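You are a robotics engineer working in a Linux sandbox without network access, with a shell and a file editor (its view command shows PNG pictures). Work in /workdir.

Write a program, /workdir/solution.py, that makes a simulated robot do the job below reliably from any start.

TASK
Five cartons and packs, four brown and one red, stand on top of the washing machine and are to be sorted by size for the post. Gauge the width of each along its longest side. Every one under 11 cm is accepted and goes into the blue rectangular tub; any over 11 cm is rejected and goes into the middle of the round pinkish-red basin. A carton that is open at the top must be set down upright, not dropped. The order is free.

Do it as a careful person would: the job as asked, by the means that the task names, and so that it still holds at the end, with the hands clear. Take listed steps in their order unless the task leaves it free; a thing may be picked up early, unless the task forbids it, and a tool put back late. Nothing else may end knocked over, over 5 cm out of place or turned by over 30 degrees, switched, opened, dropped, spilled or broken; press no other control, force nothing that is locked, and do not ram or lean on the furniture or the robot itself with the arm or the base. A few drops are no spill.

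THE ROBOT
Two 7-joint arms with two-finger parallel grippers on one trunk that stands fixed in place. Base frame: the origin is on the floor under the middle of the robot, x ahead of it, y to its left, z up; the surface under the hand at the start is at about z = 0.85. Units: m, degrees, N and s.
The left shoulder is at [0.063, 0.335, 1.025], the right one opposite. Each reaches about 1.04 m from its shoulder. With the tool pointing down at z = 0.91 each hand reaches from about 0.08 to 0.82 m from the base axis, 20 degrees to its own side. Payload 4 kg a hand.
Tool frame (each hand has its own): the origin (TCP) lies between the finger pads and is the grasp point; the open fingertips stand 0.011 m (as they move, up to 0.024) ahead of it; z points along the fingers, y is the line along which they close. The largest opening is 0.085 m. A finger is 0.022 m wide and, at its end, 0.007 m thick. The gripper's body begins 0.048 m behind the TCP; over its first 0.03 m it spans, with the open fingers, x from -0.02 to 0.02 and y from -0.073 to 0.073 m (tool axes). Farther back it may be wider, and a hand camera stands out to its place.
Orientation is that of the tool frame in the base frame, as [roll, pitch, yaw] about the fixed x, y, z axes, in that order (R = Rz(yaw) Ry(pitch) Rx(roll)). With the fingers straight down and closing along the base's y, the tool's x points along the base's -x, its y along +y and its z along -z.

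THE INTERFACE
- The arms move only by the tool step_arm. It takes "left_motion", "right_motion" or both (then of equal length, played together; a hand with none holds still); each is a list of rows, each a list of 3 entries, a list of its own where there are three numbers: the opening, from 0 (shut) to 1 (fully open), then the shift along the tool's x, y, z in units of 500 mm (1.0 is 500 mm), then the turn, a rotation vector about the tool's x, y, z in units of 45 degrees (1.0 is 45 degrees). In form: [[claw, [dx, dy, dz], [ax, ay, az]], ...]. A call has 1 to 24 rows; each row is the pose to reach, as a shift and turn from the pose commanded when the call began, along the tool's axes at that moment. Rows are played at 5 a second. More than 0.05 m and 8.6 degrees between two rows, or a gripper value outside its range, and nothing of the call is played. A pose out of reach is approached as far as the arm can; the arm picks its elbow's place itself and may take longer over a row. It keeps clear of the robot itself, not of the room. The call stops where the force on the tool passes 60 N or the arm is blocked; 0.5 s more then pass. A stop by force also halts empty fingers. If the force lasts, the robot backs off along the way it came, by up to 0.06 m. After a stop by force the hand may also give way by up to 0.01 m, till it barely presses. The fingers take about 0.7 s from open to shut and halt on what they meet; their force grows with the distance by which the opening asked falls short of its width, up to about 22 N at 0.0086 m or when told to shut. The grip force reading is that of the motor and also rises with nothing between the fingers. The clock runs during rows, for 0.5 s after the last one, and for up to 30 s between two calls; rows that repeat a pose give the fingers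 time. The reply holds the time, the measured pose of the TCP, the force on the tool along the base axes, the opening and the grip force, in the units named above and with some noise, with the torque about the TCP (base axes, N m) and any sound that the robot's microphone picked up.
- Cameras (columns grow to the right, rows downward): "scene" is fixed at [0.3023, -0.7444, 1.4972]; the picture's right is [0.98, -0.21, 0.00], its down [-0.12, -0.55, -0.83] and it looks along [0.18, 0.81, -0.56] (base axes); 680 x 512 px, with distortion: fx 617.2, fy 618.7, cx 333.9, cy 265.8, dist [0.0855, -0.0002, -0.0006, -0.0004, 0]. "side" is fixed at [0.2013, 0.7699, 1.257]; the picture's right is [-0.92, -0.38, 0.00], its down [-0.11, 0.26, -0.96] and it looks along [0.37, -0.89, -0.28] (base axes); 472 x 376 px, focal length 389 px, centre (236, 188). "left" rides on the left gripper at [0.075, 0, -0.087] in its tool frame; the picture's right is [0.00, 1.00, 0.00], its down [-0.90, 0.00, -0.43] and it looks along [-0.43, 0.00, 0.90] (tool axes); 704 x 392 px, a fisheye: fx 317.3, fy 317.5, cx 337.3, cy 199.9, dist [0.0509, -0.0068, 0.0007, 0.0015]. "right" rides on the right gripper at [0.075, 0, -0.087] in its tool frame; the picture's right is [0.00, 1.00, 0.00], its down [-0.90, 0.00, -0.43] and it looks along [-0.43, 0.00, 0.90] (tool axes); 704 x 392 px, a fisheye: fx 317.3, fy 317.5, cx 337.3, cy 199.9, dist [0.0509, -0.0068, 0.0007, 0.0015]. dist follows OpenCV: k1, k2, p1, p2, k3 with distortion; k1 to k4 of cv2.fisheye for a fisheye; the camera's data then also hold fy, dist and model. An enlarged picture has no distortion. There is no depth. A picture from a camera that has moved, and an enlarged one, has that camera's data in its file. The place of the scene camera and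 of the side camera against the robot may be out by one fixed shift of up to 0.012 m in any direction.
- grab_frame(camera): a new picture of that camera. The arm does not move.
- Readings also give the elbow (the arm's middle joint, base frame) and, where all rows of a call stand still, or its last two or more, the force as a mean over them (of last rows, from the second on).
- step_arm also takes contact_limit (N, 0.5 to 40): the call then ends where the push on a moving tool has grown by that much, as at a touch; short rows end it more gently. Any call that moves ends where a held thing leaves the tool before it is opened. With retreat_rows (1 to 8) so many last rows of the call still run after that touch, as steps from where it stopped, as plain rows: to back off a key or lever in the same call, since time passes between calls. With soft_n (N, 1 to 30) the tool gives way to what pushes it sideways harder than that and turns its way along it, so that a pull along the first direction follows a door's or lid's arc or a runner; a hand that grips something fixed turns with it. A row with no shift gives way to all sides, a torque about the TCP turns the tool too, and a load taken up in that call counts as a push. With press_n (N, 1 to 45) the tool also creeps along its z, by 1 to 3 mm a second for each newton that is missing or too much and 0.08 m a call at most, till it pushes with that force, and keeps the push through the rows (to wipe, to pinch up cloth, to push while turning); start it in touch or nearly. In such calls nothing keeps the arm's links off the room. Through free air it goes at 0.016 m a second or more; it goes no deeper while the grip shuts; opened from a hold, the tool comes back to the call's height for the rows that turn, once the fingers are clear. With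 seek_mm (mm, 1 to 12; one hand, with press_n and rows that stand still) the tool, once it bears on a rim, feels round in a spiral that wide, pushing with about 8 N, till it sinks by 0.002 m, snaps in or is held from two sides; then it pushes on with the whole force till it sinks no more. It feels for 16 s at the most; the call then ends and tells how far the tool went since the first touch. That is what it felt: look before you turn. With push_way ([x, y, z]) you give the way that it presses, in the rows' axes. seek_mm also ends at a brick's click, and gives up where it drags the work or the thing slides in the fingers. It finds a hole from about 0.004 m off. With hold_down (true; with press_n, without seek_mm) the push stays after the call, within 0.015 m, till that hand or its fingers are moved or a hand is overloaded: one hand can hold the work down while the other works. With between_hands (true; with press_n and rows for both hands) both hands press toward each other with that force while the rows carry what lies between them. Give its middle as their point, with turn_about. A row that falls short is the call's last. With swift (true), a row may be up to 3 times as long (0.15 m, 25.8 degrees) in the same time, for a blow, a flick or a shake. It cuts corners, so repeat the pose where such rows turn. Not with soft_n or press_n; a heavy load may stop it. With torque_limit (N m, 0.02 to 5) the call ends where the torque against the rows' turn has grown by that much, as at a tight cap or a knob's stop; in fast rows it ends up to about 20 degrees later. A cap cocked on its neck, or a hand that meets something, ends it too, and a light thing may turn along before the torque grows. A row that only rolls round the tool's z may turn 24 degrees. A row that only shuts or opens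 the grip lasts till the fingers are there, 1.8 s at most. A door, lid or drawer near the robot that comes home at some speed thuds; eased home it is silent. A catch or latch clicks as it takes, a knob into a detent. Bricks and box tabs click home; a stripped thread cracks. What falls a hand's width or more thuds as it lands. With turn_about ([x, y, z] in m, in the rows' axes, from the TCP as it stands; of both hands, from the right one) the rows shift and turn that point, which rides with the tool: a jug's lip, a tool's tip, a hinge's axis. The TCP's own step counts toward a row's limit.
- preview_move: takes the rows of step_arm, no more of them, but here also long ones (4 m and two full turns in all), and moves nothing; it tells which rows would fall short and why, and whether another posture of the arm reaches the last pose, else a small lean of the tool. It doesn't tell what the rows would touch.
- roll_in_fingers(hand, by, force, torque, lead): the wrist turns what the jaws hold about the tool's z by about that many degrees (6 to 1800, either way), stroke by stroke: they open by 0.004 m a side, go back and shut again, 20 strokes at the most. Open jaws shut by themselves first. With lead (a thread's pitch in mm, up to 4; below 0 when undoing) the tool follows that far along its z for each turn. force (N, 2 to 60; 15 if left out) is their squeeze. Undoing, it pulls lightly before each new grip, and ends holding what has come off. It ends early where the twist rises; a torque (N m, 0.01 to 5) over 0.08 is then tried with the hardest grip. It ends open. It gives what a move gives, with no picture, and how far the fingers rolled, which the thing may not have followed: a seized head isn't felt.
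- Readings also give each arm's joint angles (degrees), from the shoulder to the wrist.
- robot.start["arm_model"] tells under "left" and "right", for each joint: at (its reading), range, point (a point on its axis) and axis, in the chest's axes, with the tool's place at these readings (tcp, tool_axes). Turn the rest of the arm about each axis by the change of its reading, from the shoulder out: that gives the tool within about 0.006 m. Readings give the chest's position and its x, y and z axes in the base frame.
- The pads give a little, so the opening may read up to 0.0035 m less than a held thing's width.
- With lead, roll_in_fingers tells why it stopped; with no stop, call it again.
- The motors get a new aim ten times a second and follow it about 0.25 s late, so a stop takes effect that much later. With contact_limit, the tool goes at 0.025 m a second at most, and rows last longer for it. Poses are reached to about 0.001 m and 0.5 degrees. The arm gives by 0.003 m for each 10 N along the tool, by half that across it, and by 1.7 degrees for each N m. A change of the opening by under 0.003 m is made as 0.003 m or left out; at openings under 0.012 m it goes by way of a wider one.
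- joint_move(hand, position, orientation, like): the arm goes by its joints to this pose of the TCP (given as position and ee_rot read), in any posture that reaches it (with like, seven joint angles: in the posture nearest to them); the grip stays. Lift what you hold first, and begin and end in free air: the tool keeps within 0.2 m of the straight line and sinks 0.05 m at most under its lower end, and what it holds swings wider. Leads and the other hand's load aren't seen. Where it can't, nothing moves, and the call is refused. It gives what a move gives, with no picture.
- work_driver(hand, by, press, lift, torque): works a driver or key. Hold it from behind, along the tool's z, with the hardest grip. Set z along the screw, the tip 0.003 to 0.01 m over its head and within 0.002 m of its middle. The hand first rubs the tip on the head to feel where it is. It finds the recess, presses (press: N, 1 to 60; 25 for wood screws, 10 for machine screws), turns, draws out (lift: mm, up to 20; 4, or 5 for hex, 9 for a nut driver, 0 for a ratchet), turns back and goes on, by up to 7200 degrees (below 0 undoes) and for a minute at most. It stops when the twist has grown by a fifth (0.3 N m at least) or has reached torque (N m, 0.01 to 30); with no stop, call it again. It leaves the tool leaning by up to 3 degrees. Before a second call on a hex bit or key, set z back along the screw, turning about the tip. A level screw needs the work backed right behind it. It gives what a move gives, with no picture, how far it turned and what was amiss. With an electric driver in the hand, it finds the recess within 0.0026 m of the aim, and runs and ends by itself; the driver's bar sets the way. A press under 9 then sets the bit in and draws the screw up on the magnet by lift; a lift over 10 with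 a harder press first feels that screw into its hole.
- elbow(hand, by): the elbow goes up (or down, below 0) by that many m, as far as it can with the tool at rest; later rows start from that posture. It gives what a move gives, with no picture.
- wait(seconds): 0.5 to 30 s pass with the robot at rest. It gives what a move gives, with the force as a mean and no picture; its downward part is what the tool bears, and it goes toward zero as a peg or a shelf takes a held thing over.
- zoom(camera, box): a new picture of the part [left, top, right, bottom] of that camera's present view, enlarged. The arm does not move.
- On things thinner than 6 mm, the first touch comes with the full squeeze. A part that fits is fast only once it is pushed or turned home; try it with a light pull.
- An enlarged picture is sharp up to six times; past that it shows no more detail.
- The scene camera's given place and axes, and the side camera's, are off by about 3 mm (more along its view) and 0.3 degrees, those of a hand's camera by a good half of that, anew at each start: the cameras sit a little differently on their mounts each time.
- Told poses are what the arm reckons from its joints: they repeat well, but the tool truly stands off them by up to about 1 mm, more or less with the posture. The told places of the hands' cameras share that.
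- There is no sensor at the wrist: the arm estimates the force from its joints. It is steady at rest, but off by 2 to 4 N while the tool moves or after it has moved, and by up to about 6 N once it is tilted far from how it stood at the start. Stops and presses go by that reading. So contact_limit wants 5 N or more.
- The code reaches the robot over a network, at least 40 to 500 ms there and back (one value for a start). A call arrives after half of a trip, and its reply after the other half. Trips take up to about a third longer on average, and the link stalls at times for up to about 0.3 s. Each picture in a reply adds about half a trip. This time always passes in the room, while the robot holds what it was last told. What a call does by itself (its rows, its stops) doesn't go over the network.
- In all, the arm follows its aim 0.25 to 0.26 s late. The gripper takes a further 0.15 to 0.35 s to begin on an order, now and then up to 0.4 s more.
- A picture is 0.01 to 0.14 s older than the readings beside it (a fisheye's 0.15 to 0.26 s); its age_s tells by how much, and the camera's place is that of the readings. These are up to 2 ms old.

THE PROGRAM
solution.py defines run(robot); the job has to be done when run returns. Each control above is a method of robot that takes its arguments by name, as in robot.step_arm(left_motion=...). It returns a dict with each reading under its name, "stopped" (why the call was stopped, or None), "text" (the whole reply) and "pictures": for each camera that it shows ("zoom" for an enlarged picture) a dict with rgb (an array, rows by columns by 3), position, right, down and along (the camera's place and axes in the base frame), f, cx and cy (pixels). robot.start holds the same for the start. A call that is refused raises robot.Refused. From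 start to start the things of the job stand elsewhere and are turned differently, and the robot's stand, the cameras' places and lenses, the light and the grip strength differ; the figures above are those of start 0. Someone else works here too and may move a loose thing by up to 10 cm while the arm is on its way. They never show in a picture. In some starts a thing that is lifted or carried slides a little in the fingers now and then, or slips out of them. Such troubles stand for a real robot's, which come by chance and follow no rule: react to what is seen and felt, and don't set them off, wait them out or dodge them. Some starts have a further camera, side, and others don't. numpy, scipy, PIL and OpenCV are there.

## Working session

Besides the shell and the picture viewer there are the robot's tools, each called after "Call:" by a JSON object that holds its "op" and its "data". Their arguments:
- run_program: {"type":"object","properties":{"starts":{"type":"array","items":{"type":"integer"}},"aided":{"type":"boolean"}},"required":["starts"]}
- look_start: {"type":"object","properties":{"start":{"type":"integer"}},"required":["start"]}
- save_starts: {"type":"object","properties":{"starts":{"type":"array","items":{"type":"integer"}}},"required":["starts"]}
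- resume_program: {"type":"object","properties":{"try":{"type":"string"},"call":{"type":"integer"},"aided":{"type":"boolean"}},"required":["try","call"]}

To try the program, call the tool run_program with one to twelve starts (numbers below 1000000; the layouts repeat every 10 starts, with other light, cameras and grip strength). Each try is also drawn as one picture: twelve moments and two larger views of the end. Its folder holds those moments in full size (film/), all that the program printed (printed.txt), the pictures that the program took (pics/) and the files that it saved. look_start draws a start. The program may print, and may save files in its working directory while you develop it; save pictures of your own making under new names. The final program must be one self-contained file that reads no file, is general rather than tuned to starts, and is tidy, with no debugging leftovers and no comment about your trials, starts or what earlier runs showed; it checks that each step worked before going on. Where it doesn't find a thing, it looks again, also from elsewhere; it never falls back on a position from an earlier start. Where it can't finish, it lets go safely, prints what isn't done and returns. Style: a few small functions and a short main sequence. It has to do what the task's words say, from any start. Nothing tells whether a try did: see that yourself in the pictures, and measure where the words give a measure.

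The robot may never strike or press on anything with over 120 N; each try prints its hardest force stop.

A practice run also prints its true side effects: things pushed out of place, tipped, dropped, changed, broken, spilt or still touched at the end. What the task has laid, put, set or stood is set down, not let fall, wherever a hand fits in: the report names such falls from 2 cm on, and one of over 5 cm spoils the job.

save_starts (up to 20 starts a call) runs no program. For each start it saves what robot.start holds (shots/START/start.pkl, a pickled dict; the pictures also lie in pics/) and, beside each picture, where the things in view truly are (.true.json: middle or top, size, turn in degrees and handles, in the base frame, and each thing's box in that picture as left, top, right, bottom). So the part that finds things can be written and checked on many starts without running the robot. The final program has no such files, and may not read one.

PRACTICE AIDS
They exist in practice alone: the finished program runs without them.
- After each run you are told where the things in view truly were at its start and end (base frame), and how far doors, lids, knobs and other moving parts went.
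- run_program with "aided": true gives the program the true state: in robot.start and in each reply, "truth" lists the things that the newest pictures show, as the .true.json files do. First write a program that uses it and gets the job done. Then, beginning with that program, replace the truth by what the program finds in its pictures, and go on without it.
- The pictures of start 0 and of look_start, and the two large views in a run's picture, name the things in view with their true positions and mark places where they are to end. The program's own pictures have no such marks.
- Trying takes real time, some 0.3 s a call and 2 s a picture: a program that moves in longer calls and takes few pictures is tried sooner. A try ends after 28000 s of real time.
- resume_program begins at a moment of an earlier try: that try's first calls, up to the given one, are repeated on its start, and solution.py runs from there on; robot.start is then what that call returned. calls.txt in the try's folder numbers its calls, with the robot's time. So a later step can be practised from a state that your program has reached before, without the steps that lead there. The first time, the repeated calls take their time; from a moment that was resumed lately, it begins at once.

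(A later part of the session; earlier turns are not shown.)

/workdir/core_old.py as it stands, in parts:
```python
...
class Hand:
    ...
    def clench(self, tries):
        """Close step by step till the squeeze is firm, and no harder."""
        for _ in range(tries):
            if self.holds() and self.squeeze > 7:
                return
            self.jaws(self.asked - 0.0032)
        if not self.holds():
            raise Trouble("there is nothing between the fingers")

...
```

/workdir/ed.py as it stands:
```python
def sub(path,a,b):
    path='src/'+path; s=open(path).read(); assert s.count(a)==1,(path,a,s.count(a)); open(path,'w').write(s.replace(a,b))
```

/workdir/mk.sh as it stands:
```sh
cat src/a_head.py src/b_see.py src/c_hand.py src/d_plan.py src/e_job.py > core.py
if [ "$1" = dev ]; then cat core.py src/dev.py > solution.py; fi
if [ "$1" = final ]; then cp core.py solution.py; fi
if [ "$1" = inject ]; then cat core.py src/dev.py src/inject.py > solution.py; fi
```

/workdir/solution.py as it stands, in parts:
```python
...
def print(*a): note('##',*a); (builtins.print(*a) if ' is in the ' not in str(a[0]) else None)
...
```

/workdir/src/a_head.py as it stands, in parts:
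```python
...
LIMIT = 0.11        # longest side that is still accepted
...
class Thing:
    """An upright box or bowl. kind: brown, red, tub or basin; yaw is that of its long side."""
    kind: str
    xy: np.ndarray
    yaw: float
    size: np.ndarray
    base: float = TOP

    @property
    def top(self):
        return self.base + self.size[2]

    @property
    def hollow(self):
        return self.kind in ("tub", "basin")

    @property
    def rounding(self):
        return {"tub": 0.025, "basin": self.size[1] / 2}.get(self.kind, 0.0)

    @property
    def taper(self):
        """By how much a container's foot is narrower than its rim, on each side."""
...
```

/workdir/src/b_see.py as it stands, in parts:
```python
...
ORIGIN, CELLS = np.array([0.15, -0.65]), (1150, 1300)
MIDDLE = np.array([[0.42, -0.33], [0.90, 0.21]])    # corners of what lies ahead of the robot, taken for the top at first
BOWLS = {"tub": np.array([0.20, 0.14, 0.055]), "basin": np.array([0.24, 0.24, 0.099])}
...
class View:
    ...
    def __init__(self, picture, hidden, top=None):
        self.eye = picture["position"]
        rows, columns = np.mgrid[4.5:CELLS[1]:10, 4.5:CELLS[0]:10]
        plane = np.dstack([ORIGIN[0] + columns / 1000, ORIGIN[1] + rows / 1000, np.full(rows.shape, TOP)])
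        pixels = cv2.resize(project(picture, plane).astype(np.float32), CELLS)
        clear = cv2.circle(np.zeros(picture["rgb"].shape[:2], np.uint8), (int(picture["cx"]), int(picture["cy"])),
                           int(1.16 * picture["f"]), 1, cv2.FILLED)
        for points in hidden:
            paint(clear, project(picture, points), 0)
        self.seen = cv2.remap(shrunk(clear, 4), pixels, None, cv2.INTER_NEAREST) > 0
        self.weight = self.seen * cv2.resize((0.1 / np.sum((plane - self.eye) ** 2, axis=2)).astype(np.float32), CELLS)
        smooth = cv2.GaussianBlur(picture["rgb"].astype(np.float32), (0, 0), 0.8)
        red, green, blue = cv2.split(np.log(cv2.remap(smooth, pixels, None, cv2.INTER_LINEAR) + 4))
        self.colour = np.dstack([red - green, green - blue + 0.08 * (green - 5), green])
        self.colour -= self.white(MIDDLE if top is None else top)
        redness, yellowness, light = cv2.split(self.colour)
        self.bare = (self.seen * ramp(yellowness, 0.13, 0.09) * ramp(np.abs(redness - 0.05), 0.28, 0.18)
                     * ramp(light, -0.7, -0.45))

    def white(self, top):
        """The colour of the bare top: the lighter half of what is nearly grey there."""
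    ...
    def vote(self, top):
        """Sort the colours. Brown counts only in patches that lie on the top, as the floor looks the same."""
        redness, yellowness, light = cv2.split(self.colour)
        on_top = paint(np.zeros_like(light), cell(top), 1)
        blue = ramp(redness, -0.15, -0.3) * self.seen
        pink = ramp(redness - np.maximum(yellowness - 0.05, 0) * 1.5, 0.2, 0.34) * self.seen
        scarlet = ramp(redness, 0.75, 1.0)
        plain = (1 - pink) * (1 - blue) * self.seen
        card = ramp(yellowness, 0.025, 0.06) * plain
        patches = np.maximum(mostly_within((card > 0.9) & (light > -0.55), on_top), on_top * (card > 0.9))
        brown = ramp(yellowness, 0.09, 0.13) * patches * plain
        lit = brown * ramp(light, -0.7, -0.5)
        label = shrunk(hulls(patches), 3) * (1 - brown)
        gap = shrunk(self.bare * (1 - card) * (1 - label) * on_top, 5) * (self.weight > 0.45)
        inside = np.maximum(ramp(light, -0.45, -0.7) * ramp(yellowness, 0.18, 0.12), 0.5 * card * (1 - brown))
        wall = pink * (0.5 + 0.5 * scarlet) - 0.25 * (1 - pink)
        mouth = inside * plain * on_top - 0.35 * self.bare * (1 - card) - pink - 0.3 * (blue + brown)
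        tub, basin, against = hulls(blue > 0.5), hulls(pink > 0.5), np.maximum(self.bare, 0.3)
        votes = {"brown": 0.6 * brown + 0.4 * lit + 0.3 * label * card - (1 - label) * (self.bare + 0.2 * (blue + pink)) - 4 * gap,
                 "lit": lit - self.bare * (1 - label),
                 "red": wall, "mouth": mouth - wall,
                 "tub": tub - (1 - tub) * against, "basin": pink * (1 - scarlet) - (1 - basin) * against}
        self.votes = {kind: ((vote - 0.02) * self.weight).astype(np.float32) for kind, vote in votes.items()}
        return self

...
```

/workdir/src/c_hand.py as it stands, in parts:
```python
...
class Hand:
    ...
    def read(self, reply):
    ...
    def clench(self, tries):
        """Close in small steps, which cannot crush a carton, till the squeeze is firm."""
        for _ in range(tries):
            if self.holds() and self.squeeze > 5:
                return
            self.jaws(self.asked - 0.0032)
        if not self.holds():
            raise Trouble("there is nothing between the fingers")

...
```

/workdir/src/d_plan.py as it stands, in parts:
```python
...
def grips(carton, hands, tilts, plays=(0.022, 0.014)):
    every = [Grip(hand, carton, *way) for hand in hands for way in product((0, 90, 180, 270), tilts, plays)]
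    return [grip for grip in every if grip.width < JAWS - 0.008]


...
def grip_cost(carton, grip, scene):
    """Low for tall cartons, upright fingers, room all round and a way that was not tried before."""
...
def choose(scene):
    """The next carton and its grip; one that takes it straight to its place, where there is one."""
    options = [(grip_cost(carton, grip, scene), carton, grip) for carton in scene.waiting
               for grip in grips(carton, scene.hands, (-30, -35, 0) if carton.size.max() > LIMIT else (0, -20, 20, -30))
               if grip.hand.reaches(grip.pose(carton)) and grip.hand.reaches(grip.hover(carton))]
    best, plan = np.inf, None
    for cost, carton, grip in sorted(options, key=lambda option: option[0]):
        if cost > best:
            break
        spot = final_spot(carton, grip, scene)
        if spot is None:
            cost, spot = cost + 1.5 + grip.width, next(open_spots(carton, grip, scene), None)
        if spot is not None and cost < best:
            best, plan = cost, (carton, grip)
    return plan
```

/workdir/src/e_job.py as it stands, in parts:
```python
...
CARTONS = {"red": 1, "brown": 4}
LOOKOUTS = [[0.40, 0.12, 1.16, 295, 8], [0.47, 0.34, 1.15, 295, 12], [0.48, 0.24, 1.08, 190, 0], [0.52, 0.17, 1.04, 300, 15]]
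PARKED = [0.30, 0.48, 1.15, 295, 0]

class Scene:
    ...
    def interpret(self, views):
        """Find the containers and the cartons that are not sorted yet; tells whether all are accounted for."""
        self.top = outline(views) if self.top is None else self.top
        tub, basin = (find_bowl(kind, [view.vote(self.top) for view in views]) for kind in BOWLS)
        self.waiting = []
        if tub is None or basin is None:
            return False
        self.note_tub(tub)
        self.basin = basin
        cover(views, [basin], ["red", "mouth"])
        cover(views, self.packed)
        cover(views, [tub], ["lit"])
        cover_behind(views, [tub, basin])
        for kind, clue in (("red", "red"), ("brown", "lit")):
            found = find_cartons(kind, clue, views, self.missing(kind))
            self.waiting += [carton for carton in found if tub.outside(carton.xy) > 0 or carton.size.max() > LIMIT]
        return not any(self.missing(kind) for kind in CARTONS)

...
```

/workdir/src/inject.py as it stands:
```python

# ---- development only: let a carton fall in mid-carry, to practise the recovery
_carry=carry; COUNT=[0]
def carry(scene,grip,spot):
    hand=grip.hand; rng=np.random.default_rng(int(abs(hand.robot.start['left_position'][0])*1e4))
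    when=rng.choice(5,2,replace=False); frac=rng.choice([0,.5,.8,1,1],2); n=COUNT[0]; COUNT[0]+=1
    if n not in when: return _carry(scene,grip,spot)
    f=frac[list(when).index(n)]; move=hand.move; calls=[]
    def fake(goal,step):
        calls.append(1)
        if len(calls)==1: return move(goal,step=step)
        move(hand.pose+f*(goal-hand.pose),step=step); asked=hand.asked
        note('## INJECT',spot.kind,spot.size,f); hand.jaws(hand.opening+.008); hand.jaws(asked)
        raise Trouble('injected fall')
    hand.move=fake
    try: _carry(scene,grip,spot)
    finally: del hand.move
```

```bash
cd /workdir; cat src/dev.py; grep -n -i "jaws\|PLAN\|##" runs/025_start51/details.txt | cut -c1-200 | head -90
```

```text
# ---- development logging
import pickle, time, builtins
LOG=[]; TRUE={}
np.set_printoptions(suppress=True,precision=4,linewidth=200)
DET=open('details.txt','a')
def note(*a): builtins.print(*a,file=DET,flush=True)
def print(*a): note('##',*a); (builtins.print(*a) if ' is in the ' not in str(a[0]) else None)
NAMES={'tea box':'red','plastic tub':'tub','plastic basin':'basin','bean seed box':'brown','pea seed box':'brown','carrot seed box':'brown','poppy seed parcel':'brown'}
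def _truth(r,tag):
    tr=r.get('truth') or []; tr=tr['things'] if isinstance(tr,dict) else tr
    for t in tr:
        if t['name'] in NAMES:
            o=TRUE.get(t['name'])
            if o and (np.abs(np.subtract(o['centre'],t['centre'])).max()>.002 or abs(o['tilt']-t['tilt'])>1): note('   truth',tag,t['name'],o['centre'],o['yaw'],'->',t['centre'],t['yaw'],'tilt',t['tilt'],t['foot_top_z'])
            TRUE[t['name']]=t
class Spy:
    def __init__(s,r): s.r=r; s.start=r.start; s.Refused=r.Refused; s.last={}; s.t=0
    def step_arm(s,**k):
        r=s.r.step_arm(**k); s.last=r; s.t=r['t']
        sd='left' if 'left_motion' in k else 'right'
        import inspect; who=[f.function for f in inspect.stack()[1:6] if f.function not in('play','move','lower','<genexpr>','step_arm')]
        note('     %6.1f'%r['t'],'/'.join(who[:2]),sd[0],len(k[sd+'_motion']),r[sd+'_position'],'ask %.4f open'%(k[sd+'_motion'][-1][0]*.085),r[sd+'_opening'],'sq',r[sd+'_finger_force'],'F',r[sd+'_contact_force'],'J',np.round(r[sd+'_joint angles']).astype(int).tolist(),(r['stopped'] or '')[:70],*[l for l in r['text'].split('\n') if 'sound' in l or 'hear' in l or 'out of reach' in l or 'thud' in l])
        return r
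    def joint_move(s,**k):
        note('JOINT MOVE',k); r=s.r.joint_move(**k); note(r[k['hand']+'_joint angles'],r['stopped']); return r
    def grab_frame(s,camera):
        import inspect; tag=[f.function for f in inspect.stack()[1:6] if f.function not in("look","close_view","<listcomp>")][0]
        r=s.r.grab_frame(camera=camera); _truth(r,tag); h=inspect.stack()[1].frame.f_locals['self']
        p=dict(r['pictures'][camera]); p['rgb']=cv2.imencode('.png',p['rgb'])[1]
        LOG.append(dict(tag=tag,side=camera,pic=p,pose=h.pose.copy(),opening=h.opening,truth=dict(TRUE)))
        return r
def _err(f):
    best=None
    for n,t in TRUE.items():
        if NAMES[n]==f.kind:
            d=np.array(t['centre'][:2]); e=np.linalg.norm(d-f.xy)+abs(t['foot_top_z'][0]-f.base)
            if best is None or e<best[0]: best=(e,n,np.round((f.xy-d)*1000),round(wrap(f.yaw-t['yaw'],90),1))
    return ('%s xy %s yaw %.0f size %s base %.3f'%(f.kind,np.round(f.xy,3),f.yaw,np.round(f.size*1000),f.base))+(' | %s err %s %s'%best[1:] if best else '')
_fa=find_again
def find_again(thing,views,slack,least=0.15):
    seen=fit(thing,views,0.003); note('   look',len(LOG)-1,LOG[-1]['tag'],_err(seen),'shift %.1f/%.0f agree %.2f'%(shifted(thing,seen)*1000,slack*1000,agreement(seen,views)))
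    return _fa(thing,views,slack,least)
_ch=choose
def choose(scene):
    note('survey',len(LOG)-1,'top',scene.top[0],'missing',[scene.missing(k) for k in CARTONS])
    for t in scene.others(): t and note('    ',_err(t),'packed'*(t in scene.packed))
    t0=time.process_time(); p=_ch(scene)
    if p: note('PLAN',_err(p[0]),p[1].hand.side,p[1].turn,p[1].tilt,p[1].play,'room %.3f'%p[1].room(p[0],scene.others(p[0]),p[1].spread),'cpu %.1f'%(time.process_time()-t0))
    return p
_run=run
def run(robot):
    try: _run(Spy(robot))
    finally: pickle.dump(LOG,open('log.pkl','wb'))
12:PLAN brown xy [0.513 0.093] yaw 9 size [68. 44. 67.] base 0.850 | poppy seed parcel err [ 1. -3.] -0.3 right 90 0 0.022 room 0.039 cpu 0.3
22:       41.0 jaws/clench r 4 [0.5124, 0.0937, 0.8928] ask 0.0818 open 0.0823 sq 0.1 F [-0.2, 0.2, -0.3] J [55, 51, 28, 59, -22, 74, -113] 
23:       42.5 jaws/clench r 4 [0.5124, 0.0937, 0.8928] ask 0.0786 open 0.0792 sq 0.0 F [-0.2, 0.3, -0.2] J [55, 51, 28, 59, -22, 74, -113] 
24:       44.1 jaws/clench r 4 [0.5124, 0.0937, 0.8928] ask 0.0754 open 0.0753 sq 0.1 F [-0.2, 0.3, -0.3] J [55, 51, 28, 59, -22, 74, -113] 
25:       45.6 jaws/clench r 4 [0.5125, 0.0937, 0.8929] ask 0.0722 open 0.0729 sq 1.2 F [-0.9, 0.5, 0.6] J [55, 51, 28, 59, -22, 74, -113] 
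26:       47.6 jaws/clench r 4 [0.5124, 0.0937, 0.8931] ask 0.0690 open 0.0729 sq 20.9 F [-2.2, 1.1, 0.9] J [55, 51, 28, 59, -22, 74, -113] 
33:       64.5 jaws/let_go r 4 [0.6146, -0.224, 0.897] ask 0.0805 open 0.0807 sq 0.0 F [1.0, 2.6, -1.4] J [18, 42, 14, 74, -10, 66, -8] 
36:## a brown carton of 7.4 cm is in the tub
48:PLAN red xy [ 0.531 -0.05 ] yaw -13 size [134.  62.  81.] base 0.850 | tea box err [ 1. -5.] 0.1 left 180 -30 0.022 room 0.030 cpu 0.1
58:      108.6 jaws/clench l 4 [0.5282, -0.0506, 0.9025] ask 0.0818 open 0.0823 sq 0.0 F [0.3, -0.6, 1.5] J [41, 34, -9, 97, 46, 32, -71] 
59:      110.2 jaws/clench l 4 [0.5282, -0.0506, 0.9029] ask 0.0786 open 0.0792 sq 0.2 F [0.6, -0.4, 2.2] J [41, 34, -10, 97, 46, 32, -71] 
60:      111.7 jaws/clench l 4 [0.5283, -0.0507, 0.9033] ask 0.0754 open 0.0757 sq 1.2 F [1.0, 0.6, 4.1] J [41, 34, -10, 97, 46, 32, -71] 
61:      113.3 jaws/clench l 4 [0.5281, -0.0503, 0.9032] ask 0.0722 open 0.0729 sq 0.5 F [2.4, 0.5, 3.1] J [41, 34, -10, 97, 45, 32, -70] 
62:      114.8 jaws/clench l 4 [0.5283, -0.0516, 0.9042] ask 0.0690 open 0.0683 sq 3.0 F [2.2, -0.6, 3.8] J [41, 34, -10, 97, 45, 32, -70] 
63:      116.8 jaws/clench l 4 [0.5285, -0.0514, 0.9052] ask 0.0658 open 0.0671 sq 5.7 F [1.1, -0.6, 4.5] J [41, 34, -10, 97, 46, 32, -71] 
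65:## the left hand did not get there (stopped in row 3 (left hand): the held thing left the tool; the commanded pose is now the measured one)
66:      120.0 jaws/let_go l 4 [0.5279, -0.0509, 0.9353] ask 0.0735 open 0.0737 sq 0.0 F [2.4, 1.2, 1.6] J [38, 32, -14, 95, 44, 37, -68] 
80:PLAN red xy [ 0.532 -0.056] yaw 167 size [134.  63.  82.] base 0.850 | tea box err [ 1. -5.] -0.5 left 0 -30 0.022 room 0.024 cpu 0.1
90:      162.5 jaws/clench l 4 [0.5312, -0.056, 0.9026] ask 0.0818 open 0.0823 sq 0.0 F [2.6, 0.2, 2.7] J [44, 34, -4, 96, 40, 30, -65] 
91:      164.1 jaws/clench l 4 [0.5312, -0.056, 0.9025] ask 0.0786 open 0.0792 sq 0.0 F [2.6, 0.2, 2.6] J [44, 34, -4, 96, 40, 30, -65] 
92:      166.4 jaws/clench l 4 [0.531, -0.0556, 0.9025] ask 0.0754 open 0.0757 sq 0.6 F [2.8, 1.2, 4.7] J [44, 34, -4, 96, 40, 30, -65] 
93:      167.9 jaws/clench l 4 [0.5316, -0.0556, 0.9026] ask 0.0722 open 0.0725 sq 0.2 F [2.1, 0.1, 2.6] J [44, 34, -4, 96, 40, 30, -65] 
94:      169.5 jaws/clench l 4 [0.5313, -0.0562, 0.9042] ask 0.0690 open 0.0686 sq 3.3 F [2.1, -0.2, 4.0] J [44, 34, -5, 96, 39, 30, -64] 
95:      171.2 jaws/clench l 4 [0.5315, -0.0566, 0.9049] ask 0.0658 open 0.0671 sq 5.3 F [1.6, -0.1, 4.9] J [44, 34, -5, 96, 39, 30, -64] 
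97:## the left hand did not get there (stopped in row 3 (left hand): the held thing left the tool; the commanded pose is now the measured one)
98:      174.4 jaws/let_go l 4 [0.5316, -0.0563, 0.9309] ask 0.0735 open 0.0737 sq 0.1 F [1.3, -0.7, 0.5] J [43, 32, -7, 94, 37, 34, -62] 
112:PLAN red xy [ 0.532 -0.06 ] yaw -14 size [134.  63.  82.] base 0.850 | tea box err [ 0. -6.] 0.0 left 180 0 0.022 room 0.030 cpu 0.1
122:      217.6 jaws/clench l 4 [0.534, -0.0614, 0.9036] ask 0.0818 open 0.0823 sq 0.0 F [-1.1, 0.4, 1.5] J [37, 48, -5, 58, 4, 73, -28] 
123:      219.2 jaws/clench l 4 [0.5339, -0.0614, 0.9036] ask 0.0786 open 0.0792 sq 0.0 F [-1.2, 0.3, 1.5] J [37, 48, -5, 58, 4, 73, -28] 
124:      220.8 jaws/clench l 4 [0.534, -0.0614, 0.9036] ask 0.0754 open 0.0753 sq 0.1 F [-1.1, 0.4, 1.6] J [37, 48, -5, 58, 4, 73, -28] 
125:      222.3 jaws/clench l 4 [0.5341, -0.0612, 0.9037] ask 0.0722 open 0.0725 sq 0.3 F [-1.0, 0.4, 1.6] J [38, 48, -5, 58, 4, 73, -28] 
126:      223.9 jaws/clench l 4 [0.5341, -0.0612, 0.9038] ask 0.0690 open 0.0694 sq 0.3 F [-0.8, 0.7, 1.4] J [38, 48, -5, 58, 4, 73, -28] 
127:      225.4 jaws/clench l 4 [0.5341, -0.0611, 0.9038] ask 0.0658 open 0.0663 sq 0.3 F [-0.9, 0.5, 1.3] J [38, 48, -5, 58, 4, 73, -28] 
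128:      227.0 jaws/clench l 4 [0.5341, -0.0611, 0.904] ask 0.0626 open 0.0651 sq 7.7 F [-0.9, 0.4, 1.6] J [38, 48, -5, 58, 4, 73, -28] 
133:      239.6 jaws/let_go l 4 [0.5403, -0.04, 0.9039] ask 0.0727 open 0.0729 sq 0.1 F [0.7, 0.8, 0.6] J [35, 47, -5, 62, 4, 71, -26] 
147:PLAN red xy [ 0.537 -0.043] yaw 166 size [134.  63.  82.] base 0.850 | tea box err [-0. -5.] -0.0 left 180 0 0.022 room 0.035 cpu 0.1
158:      288.4 jaws/clench l 4 [0.5351, -0.0423, 0.9026] ask 0.0818 open 0.0823 sq 0.2 F [-0.3, 1.3, 2.2] J [24, 50, -31, 62, 25, 74, 141] 
159:      289.9 jaws/clench l 4 [0.5351, -0.0423, 0.9026] ask 0.0786 open 0.0792 sq 0.0 F [-0.2, 1.3, 2.1] J [24, 50, -31, 62, 25, 74, 141] 
160:      291.5 jaws/clench l 4 [0.5351, -0.0423, 0.9026] ask 0.0754 open 0.0753 sq 0.1 F [-0.2, 1.3, 2.0] J [24, 50, -31, 62, 25, 74, 141] 
161:      293.1 jaws/clench l 4 [0.5351, -0.0423, 0.9026] ask 0.0722 open 0.0725 sq 0.1 F [-0.3, 1.3, 2.0] J [24, 50, -31, 62, 25, 74, 141] 
162:      294.6 jaws/clench l 4 [0.5352, -0.0422, 0.9027] ask 0.0690 open 0.069 sq 0.3 F [0.0, 1.5, 2.3] J [24, 50, -31, 62, 25, 74, 141] 
163:      296.2 jaws/clench l 4 [0.5352, -0.0422, 0.9028] ask 0.0658 open 0.0663 sq 0.2 F [-0.3, 1.2, 2.4] J [24, 50, -31, 62, 25, 74, 141] 
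164:      297.8 jaws/clench l 4 [0.5352, -0.0422, 0.903] ask 0.0626 open 0.0647 sq 8.6 F [-0.2, 0.9, 2.8] J [24, 50, -31, 62, 25, 74, 141] 
169:      308.1 jaws/let_go l 4 [0.5397, -0.0408, 0.903] ask 0.0727 open 0.0729 sq 0.1 F [0.6, 0.7, 1.7] J [24, 51, -32, 60, 25, 75, 142] 
184:PLAN red xy [ 0.541 -0.045] yaw -15 size [134.  62.  82.] base 0.850 | tea box err [ 0. -5.] -0.6 left 180 -30 0.022 room 0.034 cpu 0.1
194:      359.5 jaws/clench l 4 [0.5407, -0.0453, 0.9032] ask 0.0818 open 0.0823 sq 0.0 F [2.6, 1.5, 2.5] J [53, 34, 12, 97, 19, 26, -46] 
195:      361.1 jaws/clench l 4 [0.5407, -0.0453, 0.9032] ask 0.0786 open 0.0792 sq 0.0 F [2.7, 1.5, 2.5] J [53, 34, 12, 97, 19, 26, -46] 
196:      362.6 jaws/clench l 4 [0.5407, -0.0453, 0.9036] ask 0.0754 open 0.0757 sq 0.2 F [2.5, 1.8, 2.9] J [53, 34, 12, 96, 19, 26, -46] 
197:      364.2 jaws/clench l 4 [0.5406, -0.0452, 0.904] ask 0.0722 open 0.0729 sq 0.4 F [1.7, 1.6, 4.5] J [53, 34, 11, 96, 19, 26, -46] 
198:      365.8 jaws/clench l 4 [0.5407, -0.0456, 0.9037] ask 0.0690 open 0.0694 sq 0.2 F [2.6, 1.2, 2.7] J [53, 34, 12, 97, 19, 25, -46] 
199:      367.3 jaws/clench l 4 [0.5403, -0.0458, 0.9056] ask 0.0658 open 0.0663 sq 3.2 F [2.2, 0.9, 4.5] J [53, 34, 11, 97, 19, 26, -46] 
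200:      369.1 jaws/clench l 4 [0.5405, -0.0456, 0.9065] ask 0.0626 open 0.0651 sq 9.7 F [2.9, -0.2, 5.7] J [53, 34, 11, 96, 19, 26, -46] 
207:      385.4 jaws/let_go l 4 [0.8532, 0.175, 0.9224] ask 0.0727 open 0.0729 sq 0.1 F [1.8, 1.7, 2.4] J [10, 56, -2, 48, 1, 47, 1] 
211:## a red carton of 13.6 cm is in the basin
222:PLAN brown xy [0.653 0.066] yaw 135 size [69. 49. 17.] base 0.850 | carrot seed box err [ 1. -3.] -0.5 left 90 -20 0.022 room 0.044 cpu 1.8
231:      426.8 jaws/clench l 4 [0.6496, 0.0637, 0.877] ask 0.0818 open 0.0823 sq 0.1 F [1.0, -0.5, 1.9] J [44, 52, 24, 62, 1, 63, -75] 
232:      428.4 jaws/clench l 4 [0.6496, 0.0637, 0.877] ask 0.0786 open 0.0792 sq 0.0 F [1.0, -0.5, 1.9] J [44, 52, 24, 62, 1, 63, -75] 
233:      430.0 jaws/clench l 4 [0.6496, 0.0637, 0.877] ask 0.0754 open 0.0753 sq 0.1 F [1.0, -0.5, 1.9] J [44, 52, 24, 62, 1, 63, -75] 
234:      431.5 jaws/clench l 4 [0.6496, 0.0637, 0.8769] ask 0.0722 open 0.0725 sq 0.0 F [1.0, -0.5, 1.9] J [44, 52, 24, 62, 1, 63, -75] 
235:      433.1 jaws/clench l 4 [0.6496, 0.0637, 0.8771] ask 0.0690 open 0.0698 sq 1.4 F [1.2, -0.9, 2.0] J [44, 52, 24, 62, 1, 63, -75] 
236:      435.2 jaws/clench l 4 [0.6498, 0.0635, 0.8774] ask 0.0658 open 0.069 sq 9.4 F [0.9, -0.9, 2.5] J [44, 52, 24, 62, 1, 63, -75] 
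243:      452.0 jaws/let_go l 4 [0.5571, -0.2193, 0.8819] ask 0.0770 open 0.0776 sq 0.1 F [1.9, -2.0, 1.1] J [58, 59, 12, 44, 5, 64, -49] 
246:## a brown carton of 7.0 cm is in the tub
257:PLAN brown xy [0.456 0.216] yaw 132 size [69. 50. 20.] base 0.850 | bean seed box err [ 2. -2.] 0.1 left 90 -20 0.022 room 0.087 cpu 2.4
266:      492.7 jaws/clench l 4 [0.4523, 0.2138, 0.8762] ask 0.0818 open 0.0823 sq 0.0 F [1.8, 0.6, 1.5] J [51, 24, 27, 118, 14, 33, -80] 
267:      494.3 jaws/clench l 4 [0.4523, 0.2138, 0.8762] ask 0.0786 open 0.0792 sq 0.1 F [1.7, 0.5, 1.6] J [51, 24, 27, 118, 14, 33, -80] 
268:      495.9 jaws/clench l 4 [0.4523, 0.2138, 0.8762] ask 0.0754 open 0.0753 sq 0.1 F [1.8, 0.6, 1.6] J [51, 24, 27, 118, 14, 33, -80] 
269:      497.4 jaws/clench l 4 [0.4523, 0.2138, 0.8762] ask 0.0722 open 0.0725 sq 0.1 F [1.8, 0.6, 1.5] J [51, 24, 27, 118, 14, 33, -80] 
270:      499.0 jaws/clench l 4 [0.4523, 0.2138, 0.8763] ask 0.0690 open 0.0698 sq 0.9 F [1.7, 0.6, 1.7] J [51, 24, 27, 118, 14, 33, -80] 
271:      500.7 jaws/clench l 4 [0.4523, 0.2138, 0.8767] ask 0.0658 open 0.0686 sq 9.7 F [1.8, 0.3, 2.6] J [51, 24, 27, 118, 14, 33, -80] 
278:      517.6 jaws/let_go l 4 [0.5028, -0.2147, 0.8807] ask 0.0766 open 0.0764 sq 0.1 F [2.3, 0.8, 0.0] J [61, 53, 8, 57, 11, 58, -57] 
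281:## a brown carton of 7.0 cm is in the tub
292:PLAN brown xy [0.614 0.193] yaw 100 size [68. 50. 19.] base 0.850 | pea seed box err [ 1. -3.] -0.2 left 90 -20 0.022 room 0.055 cpu 1.7
301:      557.6 jaws/clench l 4 [0.6092, 0.1928, 0.8767] ask 0.0818 open 0.0823 sq 0.1 F [1.9, 2.7, 2.4] J [30, 34, 17, 98, -1, 31, -26] 
302:      559.1 jaws/clench l 4 [0.6092, 0.1928, 0.8767] ask 0.0786 open 0.0792 sq 0.0 F [1.8, 2.7, 2.4] J [30, 34, 17, 98, -1, 31, -26] 
303:      560.7 jaws/clench l 4 [0.6092, 0.1928, 0.8767] ask 0.0754 open 0.0753 sq 0.0 F [1.9, 2.7, 2.3] J [30, 34, 17, 98, -1, 31, -26] 
304:      562.2 jaws/clench l 4 [0.6092, 0.1928, 0.8767] ask 0.0722 open 0.0725 sq 0.1 F [1.9, 2.6, 2.4] J [30, 34, 17, 98, -1, 31, -26] 
305:      563.8 jaws/clench l 4 [0.6092, 0.1928, 0.8768] ask 0.0690 open 0.0698 sq 1.5 F [2.0, 2.7, 2.6] J [30, 34, 17, 98, -1, 31, -26] 
306:      565.5 jaws/clench l 4 [0.6092, 0.1928, 0.8771] ask 0.0658 open 0.0686 sq 9.8 F [1.8, 2.5, 3.0] J [30, 34, 17, 98, -1, 31, -26] 
313:      583.3 jaws/let_go l 4 [0.5574, -0.2194, 0.9007] ask 0.0770 open 0.0776 sq 0.1 F [2.2, 1.6, 1.0] J [59, 58, 15, 42, 2, 66, -48] 
316:## a brown carton of 7.0 cm is in the tub
```

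```bash
cd /workdir; cat > /tmp/e1.py <<'EOF'
from ed import sub
sub('c_hand.py','self.squeeze > 5:','self.squeeze > 7:')
sub('b_see.py' if 'MIDDLE = np.array' in open('src/b_see.py').read() else 'a_head.py',
    'MIDDLE = np.array([[0.42, -0.33], [0.90, 0.21]])    # corners of what lies ahead of the robot, taken for the top at first',
    'AHEAD = np.array([[0.42, -0.33], [0.90, 0.21]])     # stands in for the top till its edges are found')
sub('b_see.py','self.white(MIDDLE if top','self.white(AHEAD if top')
sub('b_see.py','''        votes = {"brown": 0.6 * brown + 0.4 * lit + 0.3 * label * card - (1 - label) * (self.bare + 0.2 * (blue + pink)) - 4 * gap,
''','''        foreign = (1 - label) * (self.bare + 0.2 * (blue + pink)) + 4 * gap
        votes = {"brown": 0.6 * brown + 0.4 * lit + 0.3 * label * card - foreign,
''')
sub('e_job.py','''LOOKOUTS = [[0.40, 0.12, 1.16, 295, 8], [0.47, 0.34, 1.15, 295, 12], [0.48, 0.24, 1.08, 190, 0], [0.52, 0.17, 1.04, 300, 15]]''',
'''LOOKOUTS = [[0.40, 0.12, 1.16, 295, 8], [0.47, 0.34, 1.15, 295, 12],
            [0.48, 0.24, 1.08, 190, 0], [0.52, 0.17, 1.04, 300, 15]]''')
sub('d_plan.py','''    options = [(grip_cost(carton, grip, scene), carton, grip) for carton in scene.waiting
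               for grip in grips(carton, scene.hands, (-30, -35, 0) if carton.size.max() > LIMIT else (0, -20, 20, -30))
''','''    options = [(grip_cost(carton, grip, scene), carton, grip) for carton in scene.waiting
               for grip in grips(carton, scene.hands, (-30, -35, 0) if carton.oversize else (0, -20, 20, -30))
''')
sub('a_head.py','''    @property
    def rounding(self):''','''    @property
    def oversize(self):
        """The verdict on a carton: its longest side is over the limit."""
        return self.size.max() > LIMIT

    @property
    def rounding(self):''')
import re
for f in ('d_plan.py','e_job.py'):
    s=open('src/'+f).read(); s=s.replace('carton.size.max() > LIMIT','carton.oversize'); open('src/'+f,'w').write(s)
EOF
PYTHONPATH=. python /tmp/e1.py; sh mk.sh final; awk 'length>120{print FILENAME": "FNR": "length}' solution.py; python -m pyflakes solution.py 2>&1 | head; python -m pycodestyle --max-line-length=120 solution.py 2>&1 | head; grep -n -B3 -A2 '^# -----' solution.py; grep -n "MIDDLE\|LIMIT" solution.py
```

```text
python3.13: No module named pyflakes
python3.13: No module named pycodestyle
35-    return (angle + period / 2) % period - period / 2
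36-
37-
38:# ---------------------------------------------------------------- things
39-
40-SQUARE = np.array([[1, 1], [-1, 1], [-1, -1], [1, -1]])
--
107-    return min([thing.gap(points) for thing in things], default=1.0)
108-
109-
110:# ---------------------------------------------------------------- seeing
111-# Each picture is laid flat on the plane of the top, 1 mm to a cell. There a thing covers the shadow that it
112-# would cast from the camera, and it is found by fitting that shadow to its colour in all views at once.
--
323-        cover(views, [carton, Thing(kind, xy, 0, np.array([0.02, 0.02, 0]))], [clue])
324-    return found
325-
326:# ---------------------------------------------------------------- hands
327-# A pose is [x, y, z, heading, tilt]: the camera looks along the heading, the fingers lean that way by the tilt.
328-
--
497-            hand.swing(hand.mirrored(station))
498-
499-
500:# ---------------------------------------------------------------- planning
501-
502-class Grip:
--
642-            best, plan = cost, (carton, grip)
643-    return plan
644-
645:# ---------------------------------------------------------------- the job
646-
647-CARTONS = {"red": 1, "brown": 4}
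12:LIMIT = 0.11        # longest side that is still accepted
64:        return self.size.max() > LIMIT
```

```bash
cd /workdir; for f in c_hand e_job; do sed -i '1s/^$/\n/' src/$f.py; done; sh mk.sh final; grep -n -B3 '^# -----' solution.py | head -40; python - <<'EOF'
import ast,sys
src=open('/workdir/solution.py').read(); t=ast.parse(src)
names={n.id for n in ast.walk(t) if isinstance(n,ast.Name) and isinstance(n.ctx,ast.Load)}|{n.attr for n in ast.walk(t) if isinstance(n,ast.Attribute)}
for n in ast.walk(t):
    if isinstance(n,(ast.FunctionDef,ast.ClassDef)) and n.name not in names: print('unused',n.name)
    if isinstance(n,(ast.Import,ast.ImportFrom)):
        for a in n.names:
            if (a.asname or a.name) not in names: print('unused import',a.name)
    if isinstance(n,ast.Name) and isinstance(n.ctx,ast.Store) and n.id not in names: print('unused var',n.id,n.lineno)
print(len(src.split('\n')))
EOF
```

```text
35-    return (angle + period / 2) % period - period / 2
36-
37-
38:# ---------------------------------------------------------------- things
--
107-    return min([thing.gap(points) for thing in things], default=1.0)
108-
109-
110:# ---------------------------------------------------------------- seeing
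--
324-    return found
325-
326-
327:# ---------------------------------------------------------------- hands
--
498-            hand.swing(hand.mirrored(station))
499-
500-
501:# ---------------------------------------------------------------- planning
--
644-    return plan
645-
646-
647:# ---------------------------------------------------------------- the job
unused run
unused __init__
unused __init__
unused __init__
unused __init__
unused var _ 313
unused var _ 872
unused var _ 152
unused var _ 299
unused var _ 299
unused var _ 304
unused var _ 460
unused var _ 249
unused var _ 407
unused var _ 412
unused var _ 535
unused var _ 567
885
```

Call:
{"op": "run_program", "data": {"starts": [100,101,102,103,104], "aided": false}}

```text
start 100: the program ran to its end; ended at 298 s after 156 calls; force stops 0; side effects: none; picture: runs/026_start100/film.png
truly, at the start (base frame, m): tea box middle [0.476, -0.089, 0.889], turned 156.0 degrees; plastic basin middle [0.806, 0.021, 0.899], turned -85.0 degrees; bean seed box middle [0.492, 0.082, 0.86], turned -166.0 degrees; plastic tub middle [0.49, -0.23, 0.877], turned 0.0 degrees; pea seed box middle [0.563, 0.227, 0.86], turned 1.0 degrees; carrot seed box middle [0.614, 0.053, 0.86], turned -90.0 degrees; poppy seed parcel middle [0.395, 0.079, 0.884], turned 73.0 degrees; washing machine soap drawer middle [0.442, 0.158, 0.77], slid to 0.0 (shut 0.0, open 0.2); washing machine program dial middle [0.351, -0.023, 0.776], turned to -0.0 degrees (shut 0.0, open 315.0); washing machine power button middle [0.359, -0.178, 0.76], slid to -0.0 (shut 0.0, open 0.002); paper cup middle [0.69, -0.235, 0.898], turned -10.0 degrees
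truly, at the end (base frame, m): tea box middle [0.81, 0.019, 0.904], turned 157.0 degrees; plastic basin middle [0.809, 0.018, 0.899], turned -84.0 degrees; bean seed box middle [0.498, -0.233, 0.864], turned 180.0 degrees; plastic tub middle [0.492, -0.23, 0.877], turned 0.0 degrees; pea seed box middle [0.444, -0.233, 0.864], turned 1.0 degrees; carrot seed box middle [0.475, -0.232, 0.884], turned -180.0 degrees; poppy seed parcel middle [0.553, -0.232, 0.888], turned 92.0 degrees; bottle cap middle [0.72, -0.388, 1.064], turned -20.0 degrees; small water bottle middle [0.72, -0.388, 0.964], turned -20.0 degrees; paper cup middle [0.69, -0.235, 0.898], turned -10.0 degrees; metal trivet middle [0.725, -0.215, 0.854], turned 4.0 degrees; washing machine soap drawer middle [0.442, 0.158, 0.77], slid to 0.0 (shut 0.0, open 0.2)
truly, parts that move: washing machine soap drawer slides from 0 (shut) to 200 (open) mm: 0 at the start, 0 to 0 on the way, 0 at the end; washing machine program dial turns from 0 (shut) to 315 (open) degrees: -0 at the start, -0 to -0 on the way, -0 at the end; washing machine power button slides from 0 (shut) to 2 (open) mm: -0 at the start, -0 to -0 on the way, -0 at the end; washing machine start button slides from 0 (shut) to 2 (open) mm: -0 at the start, -0 to -0 on the way, -0 at the end
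a brown carton of 7.4 cm is in the tub
a red carton of 13.8 cm is in the basin
a brown carton of 7.0 cm is in the tub
a brown carton of 7.0 cm is in the tub
a brown carton of 7.0 cm is in the tub

start 101: the program ran to its end; ended at 335 s after 171 calls; force stops 0; side effects: none; picture: runs/026_start101/film.png
truly, at the start (base frame, m): tea box middle [0.53, -0.045, 0.889], turned 167.0 degrees; plastic basin middle [0.849, 0.177, 0.899], turned -6.0 degrees; bean seed box middle [0.454, 0.218, 0.86], turned 42.0 degrees; plastic tub middle [0.551, -0.218, 0.877], turned -5.0 degrees; pea seed box middle [0.613, 0.196, 0.86], turned -170.0 degrees; carrot seed box middle [0.652, 0.069, 0.86], turned -134.0 degrees; poppy seed parcel middle [0.512, 0.096, 0.884], turned 9.0 degrees; washing machine program dial middle [0.401, -0.023, 0.776], turned to -0.0 degrees (shut 0.0, open 315.0); washing machine power button middle [0.409, -0.178, 0.76], slid to -0.0 (shut 0.0, open 0.002)
truly, at the end (base frame, m): tea box middle [0.852, 0.178, 0.905], turned 169.0 degrees; plastic basin middle [0.852, 0.178, 0.899], turned -6.0 degrees; bean seed box middle [0.538, -0.217, 0.884], turned -4.0 degrees; plastic tub middle [0.551, -0.218, 0.877], turned -5.0 degrees; pea seed box middle [0.507, -0.215, 0.864], turned 175.0 degrees; carrot seed box middle [0.561, -0.218, 0.864], turned 176.0 degrees; poppy seed parcel middle [0.613, -0.221, 0.888], turned 86.0 degrees; bottle cap middle [0.77, -0.388, 1.064], turned -20.0 degrees; small water bottle middle [0.77, -0.388, 0.964], turned -20.0 degrees; paper cup middle [0.74, -0.235, 0.898], turned -10.0 degrees; washing machine soap drawer middle [0.492, 0.158, 0.77], slid to 0.0 (shut 0.0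, open 0.2); washing machine power button middle [0.409, -0.178, 0.76], slid to -0.0 (shut 0.0, open 0.002); metal trivet middle [0.775, -0.215, 0.854], turned 4.0 degrees
truly, parts that move: washing machine program dial turns from 0 (shut) to 315 (open) degrees: -0 at the start, -0 to -0 on the way, -0 at the end; washing machine power button slides from 0 (shut) to 2 (open) mm: -0 at the start, -0 to -0 on the way, -0 at the end; washing machine soap drawer slides from 0 (shut) to 200 (open) mm: 0 at the start, 0 to 0 on the way, 0 at the end; washing machine start button slides from 0 (shut) to 2 (open) mm: -0 at the start, -0 to -0 on the way, -0 at the end
a brown carton of 7.3 cm is in the tub
a red carton of 13.6 cm is in the basin
a brown carton of 7.0 cm is in the tub
the brown carton is not where it was expected
a brown carton of 7.0 cm is in the tub
a brown carton of 7.0 cm is in the tub

start 102: the program ran to its end; ended at 354 s after 156 calls; force stops 0; side effects: none; picture: runs/026_start102/film.png
truly, at the start (base frame, m): tea box middle [0.517, -0.047, 0.889], turned -7.0 degrees; plastic basin middle [0.805, 0.12, 0.899], turned 0.0 degrees; bean seed box middle [0.513, 0.2, 0.86], turned -161.0 degrees; plastic tub middle [0.482, -0.209, 0.877], turned 171.0 degrees; pea seed box middle [0.628, 0.279, 0.86], turned 24.0 degrees; carrot seed box middle [0.639, 0.139, 0.86], turned -13.0 degrees; poppy seed parcel middle [0.538, 0.054, 0.884], turned -125.0 degrees; washing machine power button middle [0.359, -0.128, 0.76], slid to -0.0 (shut 0.0, open 0.002); washing machine program dial middle [0.351, 0.027, 0.776], turned to -0.0 degrees (shut 0.0, open 315.0); paper cup middle [0.69, -0.185, 0.898], turned -10.0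 degrees; bottle cap middle [0.72, -0.338, 1.064], turned -20.0 degrees
truly, at the end (base frame, m): tea box middle [0.809, 0.121, 0.905], turned -16.0 degrees; plastic basin middle [0.809, 0.121, 0.899], turned 0.0 degrees; bean seed box middle [0.487, -0.209, 0.864], turned 172.0 degrees; plastic tub middle [0.483, -0.21, 0.877], turned 172.0 degrees; pea seed box middle [0.43, -0.202, 0.864], turned -9.0 degrees; carrot seed box middle [0.465, -0.206, 0.884], turned -9.0 degrees; poppy seed parcel middle [0.544, -0.218, 0.888], turned -98.0 degrees; bottle cap middle [0.72, -0.338, 1.064], turned -20.0 degrees; small water bottle middle [0.72, -0.338, 0.964], turned -20.0 degrees; paper cup middle [0.69, -0.185, 0.898], turned -10.0 degrees; washing machine soap drawer middle [0.442, 0.208, 0.77], slid to 0.0 (shut 0.0, open 0.2); metal trivet middle [0.725, -0.165, 0.854], turned 4.0 degrees; standing mirror middle [0.846, -0.527, 1.084], turned -92.0 degrees
truly, parts that move: washing machine power button slides from 0 (shut) to 2 (open) mm: -0 at the start, -0 to -0 on the way, -0 at the end; washing machine program dial turns from 0 (shut) to 315 (open) degrees: -0 at the start, -0 to -0 on the way, -0 at the end; washing machine soap drawer slides from 0 (shut) to 200 (open) mm: 0 at the start, 0 to 0 on the way, 0 at the end
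a brown carton of 7.4 cm is in the tub
a red carton of 13.9 cm is in the basin
a brown carton of 7.0 cm is in the tub
a brown carton of 7.0 cm is in the tub
a brown carton of 7.0 cm is in the tub

start 103: the program ran to its end; ended at 355 s after 184 calls; force stops 0; side effects: none; picture: runs/026_start103/film.png
truly, at the start (base frame, m): tea box middle [0.51, -0.114, 0.889], turned -56.0 degrees; plastic basin middle [0.827, -0.046, 0.899], turned 90.0 degrees; bean seed box middle [0.442, 0.181, 0.86], turned 48.0 degrees; plastic tub middle [0.448, -0.301, 0.877], turned 16.0 degrees; pea seed box middle [0.609, 0.164, 0.86], turned -79.0 degrees; carrot seed box middle [0.612, 0.04, 0.86], turned -107.0 degrees; poppy seed parcel middle [0.617, -0.047, 0.884], turned -90.0 degrees; washing machine soap drawer middle [0.442, 0.108, 0.77], slid to 0.0 (shut 0.0, open 0.2); paper cup middle [0.69, -0.285, 0.898], turned -10.0 degrees; washing machine program dial middle [0.351, -0.073, 0.776], turned to -0.0 degrees (shut 0.0, open 315.0); washing machine power button middle [0.359, -0.228, 0.76], slid to -0.0 (shut 0.0, open 0.002); bottle cap middle [0.72, -0.438, 1.064], turned -20.0 degrees; metal trivet middle [0.725, -0.265, 0.854], turned 4.0 degrees; small water bottle middle [0.72, -0.438, 0.964], turned -20.0 degrees
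truly, at the end (base frame, m): tea box middle [0.83, -0.045, 0.905], turned 21.0 degrees; plastic basin middle [0.829, -0.044, 0.899], turned 90.0 degrees; bean seed box middle [0.401, -0.315, 0.864], turned 16.0 degrees; plastic tub middle [0.448, -0.301, 0.877], turned 16.0 degrees; pea seed box middle [0.453, -0.3, 0.884], turned 16.0 degrees; carrot seed box middle [0.454, -0.301, 0.864], turned 17.0 degrees; poppy seed parcel middle [0.505, -0.286, 0.888], turned -73.0 degrees; bottle cap middle [0.72, -0.438, 1.064], turned -20.0 degrees; small water bottle middle [0.72, -0.438, 0.964], turned -20.0 degrees; paper cup middle [0.69, -0.285, 0.898], turned -10.0 degrees; metal trivet middle [0.725, -0.265, 0.854], turned 4.0 degrees; washing machine power button middle [0.359, -0.228, 0.76], slid to -0.0 (shut 0.0, open 0.002); washing machine soap drawer middle [0.442, 0.108, 0.77], slid to 0.0 (shut 0.0, open 0.2)
truly, parts that move: washing machine soap drawer slides from 0 (shut) to 200 (open) mm: 0 at the start, 0 to 0 on the way, 0 at the end; washing machine program dial turns from 0 (shut) to 315 (open) degrees: -0 at the start, -0 to -0 on the way, -0 at the end; washing machine power button slides from 0 (shut) to 2 (open) mm: -0 at the start, -0 to -0 on the way, -0 at the end
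a brown carton of 7.4 cm is in the tub
a red carton of 14.3 cm is in the basin
a brown carton of 7.0 cm is in the tub
a brown carton of 7.0 cm is in the tub
a brown carton of 7.0 cm is in the tub

start 104: the program ran to its end; ended at 337 s after 172 calls; force stops 0; side effects: none; picture: runs/026_start104/film.png
truly, at the start (base frame, m): tea box middle [0.554, -0.07, 0.889], turned -178.0 degrees; plastic basin middle [0.805, 0.07, 0.899], turned 0.0 degrees; bean seed box middle [0.536, 0.226, 0.86], turned 172.0 degrees; plastic tub middle [0.498, -0.223, 0.877], turned 9.0 degrees; pea seed box middle [0.631, 0.189, 0.86], turned 24.0 degrees; carrot seed box middle [0.611, 0.052, 0.86], turned 69.0 degrees; poppy seed parcel middle [0.475, 0.053, 0.884], turned 95.0 degrees; washing machine program dial middle [0.351, -0.023, 0.776], turned to -0.0 degrees (shut 0.0, open 315.0)
truly, at the end (base frame, m): tea box middle [0.808, 0.07, 0.905], turned 161.0 degrees; plastic basin middle [0.807, 0.07, 0.899], turned 0.0 degrees; bean seed box middle [0.456, -0.232, 0.864], turned -169.0 degrees; plastic tub middle [0.501, -0.223, 0.877], turned 9.0 degrees; pea seed box middle [0.509, -0.222, 0.864], turned 10.0 degrees; carrot seed box middle [0.489, -0.227, 0.884], turned -170.0 degrees; poppy seed parcel middle [0.562, -0.213, 0.888], turned 99.0 degrees; bottle cap middle [0.72, -0.388, 1.064], turned -20.0 degrees; small water bottle middle [0.72, -0.388, 0.964], turned -20.0 degrees; paper cup middle [0.69, -0.235, 0.898], turned -10.0 degrees; metal trivet middle [0.725, -0.215, 0.854], turned 4.0 degrees; washing machine soap drawer middle [0.442, 0.158, 0.77], slid to 0.0 (shut 0.0, open 0.2)
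truly, parts that move: washing machine program dial turns from 0 (shut) to 315 (open) degrees: -0 at the start, -0 to -0 on the way, -0 at the end; washing machine soap drawer slides from 0 (shut) to 200 (open) mm: 0 at the start, 0 to 0 on the way, 0 at the end; washing machine start button slides from 0 (shut) to 2 (open) mm: -0 at the start, -0 to -0 on the way, -0 at the end
a brown carton of 7.3 cm is in the tub
a red carton of 13.8 cm is in the basin
a brown carton of 7.0 cm is in the tub
the brown carton is not where it was expected
a brown carton of 7.0 cm is in the tub
a brown carton of 7.0 cm is in the tub
```

```bash
cd /workdir; cmp solution.py core.py && echo final-build; ls runs | tail -7; ls runs/026_start100 runs/026_start100/film
```

```text
final-build
025_start58
025_start59
026_start100
026_start101
026_start102
026_start103
026_start104
runs/026_start100:
calls.txt
film
film.png
pics
printed.txt
solution.py

runs/026_start100/film:
00_0s.png
01_25s.png
02_43s.png
03_63s.png
04_88s.png
05_107s.png
06_124s.png
07_152s.png
08_182s.png
09_219s.png
10_260s.png
11_298s.png
```

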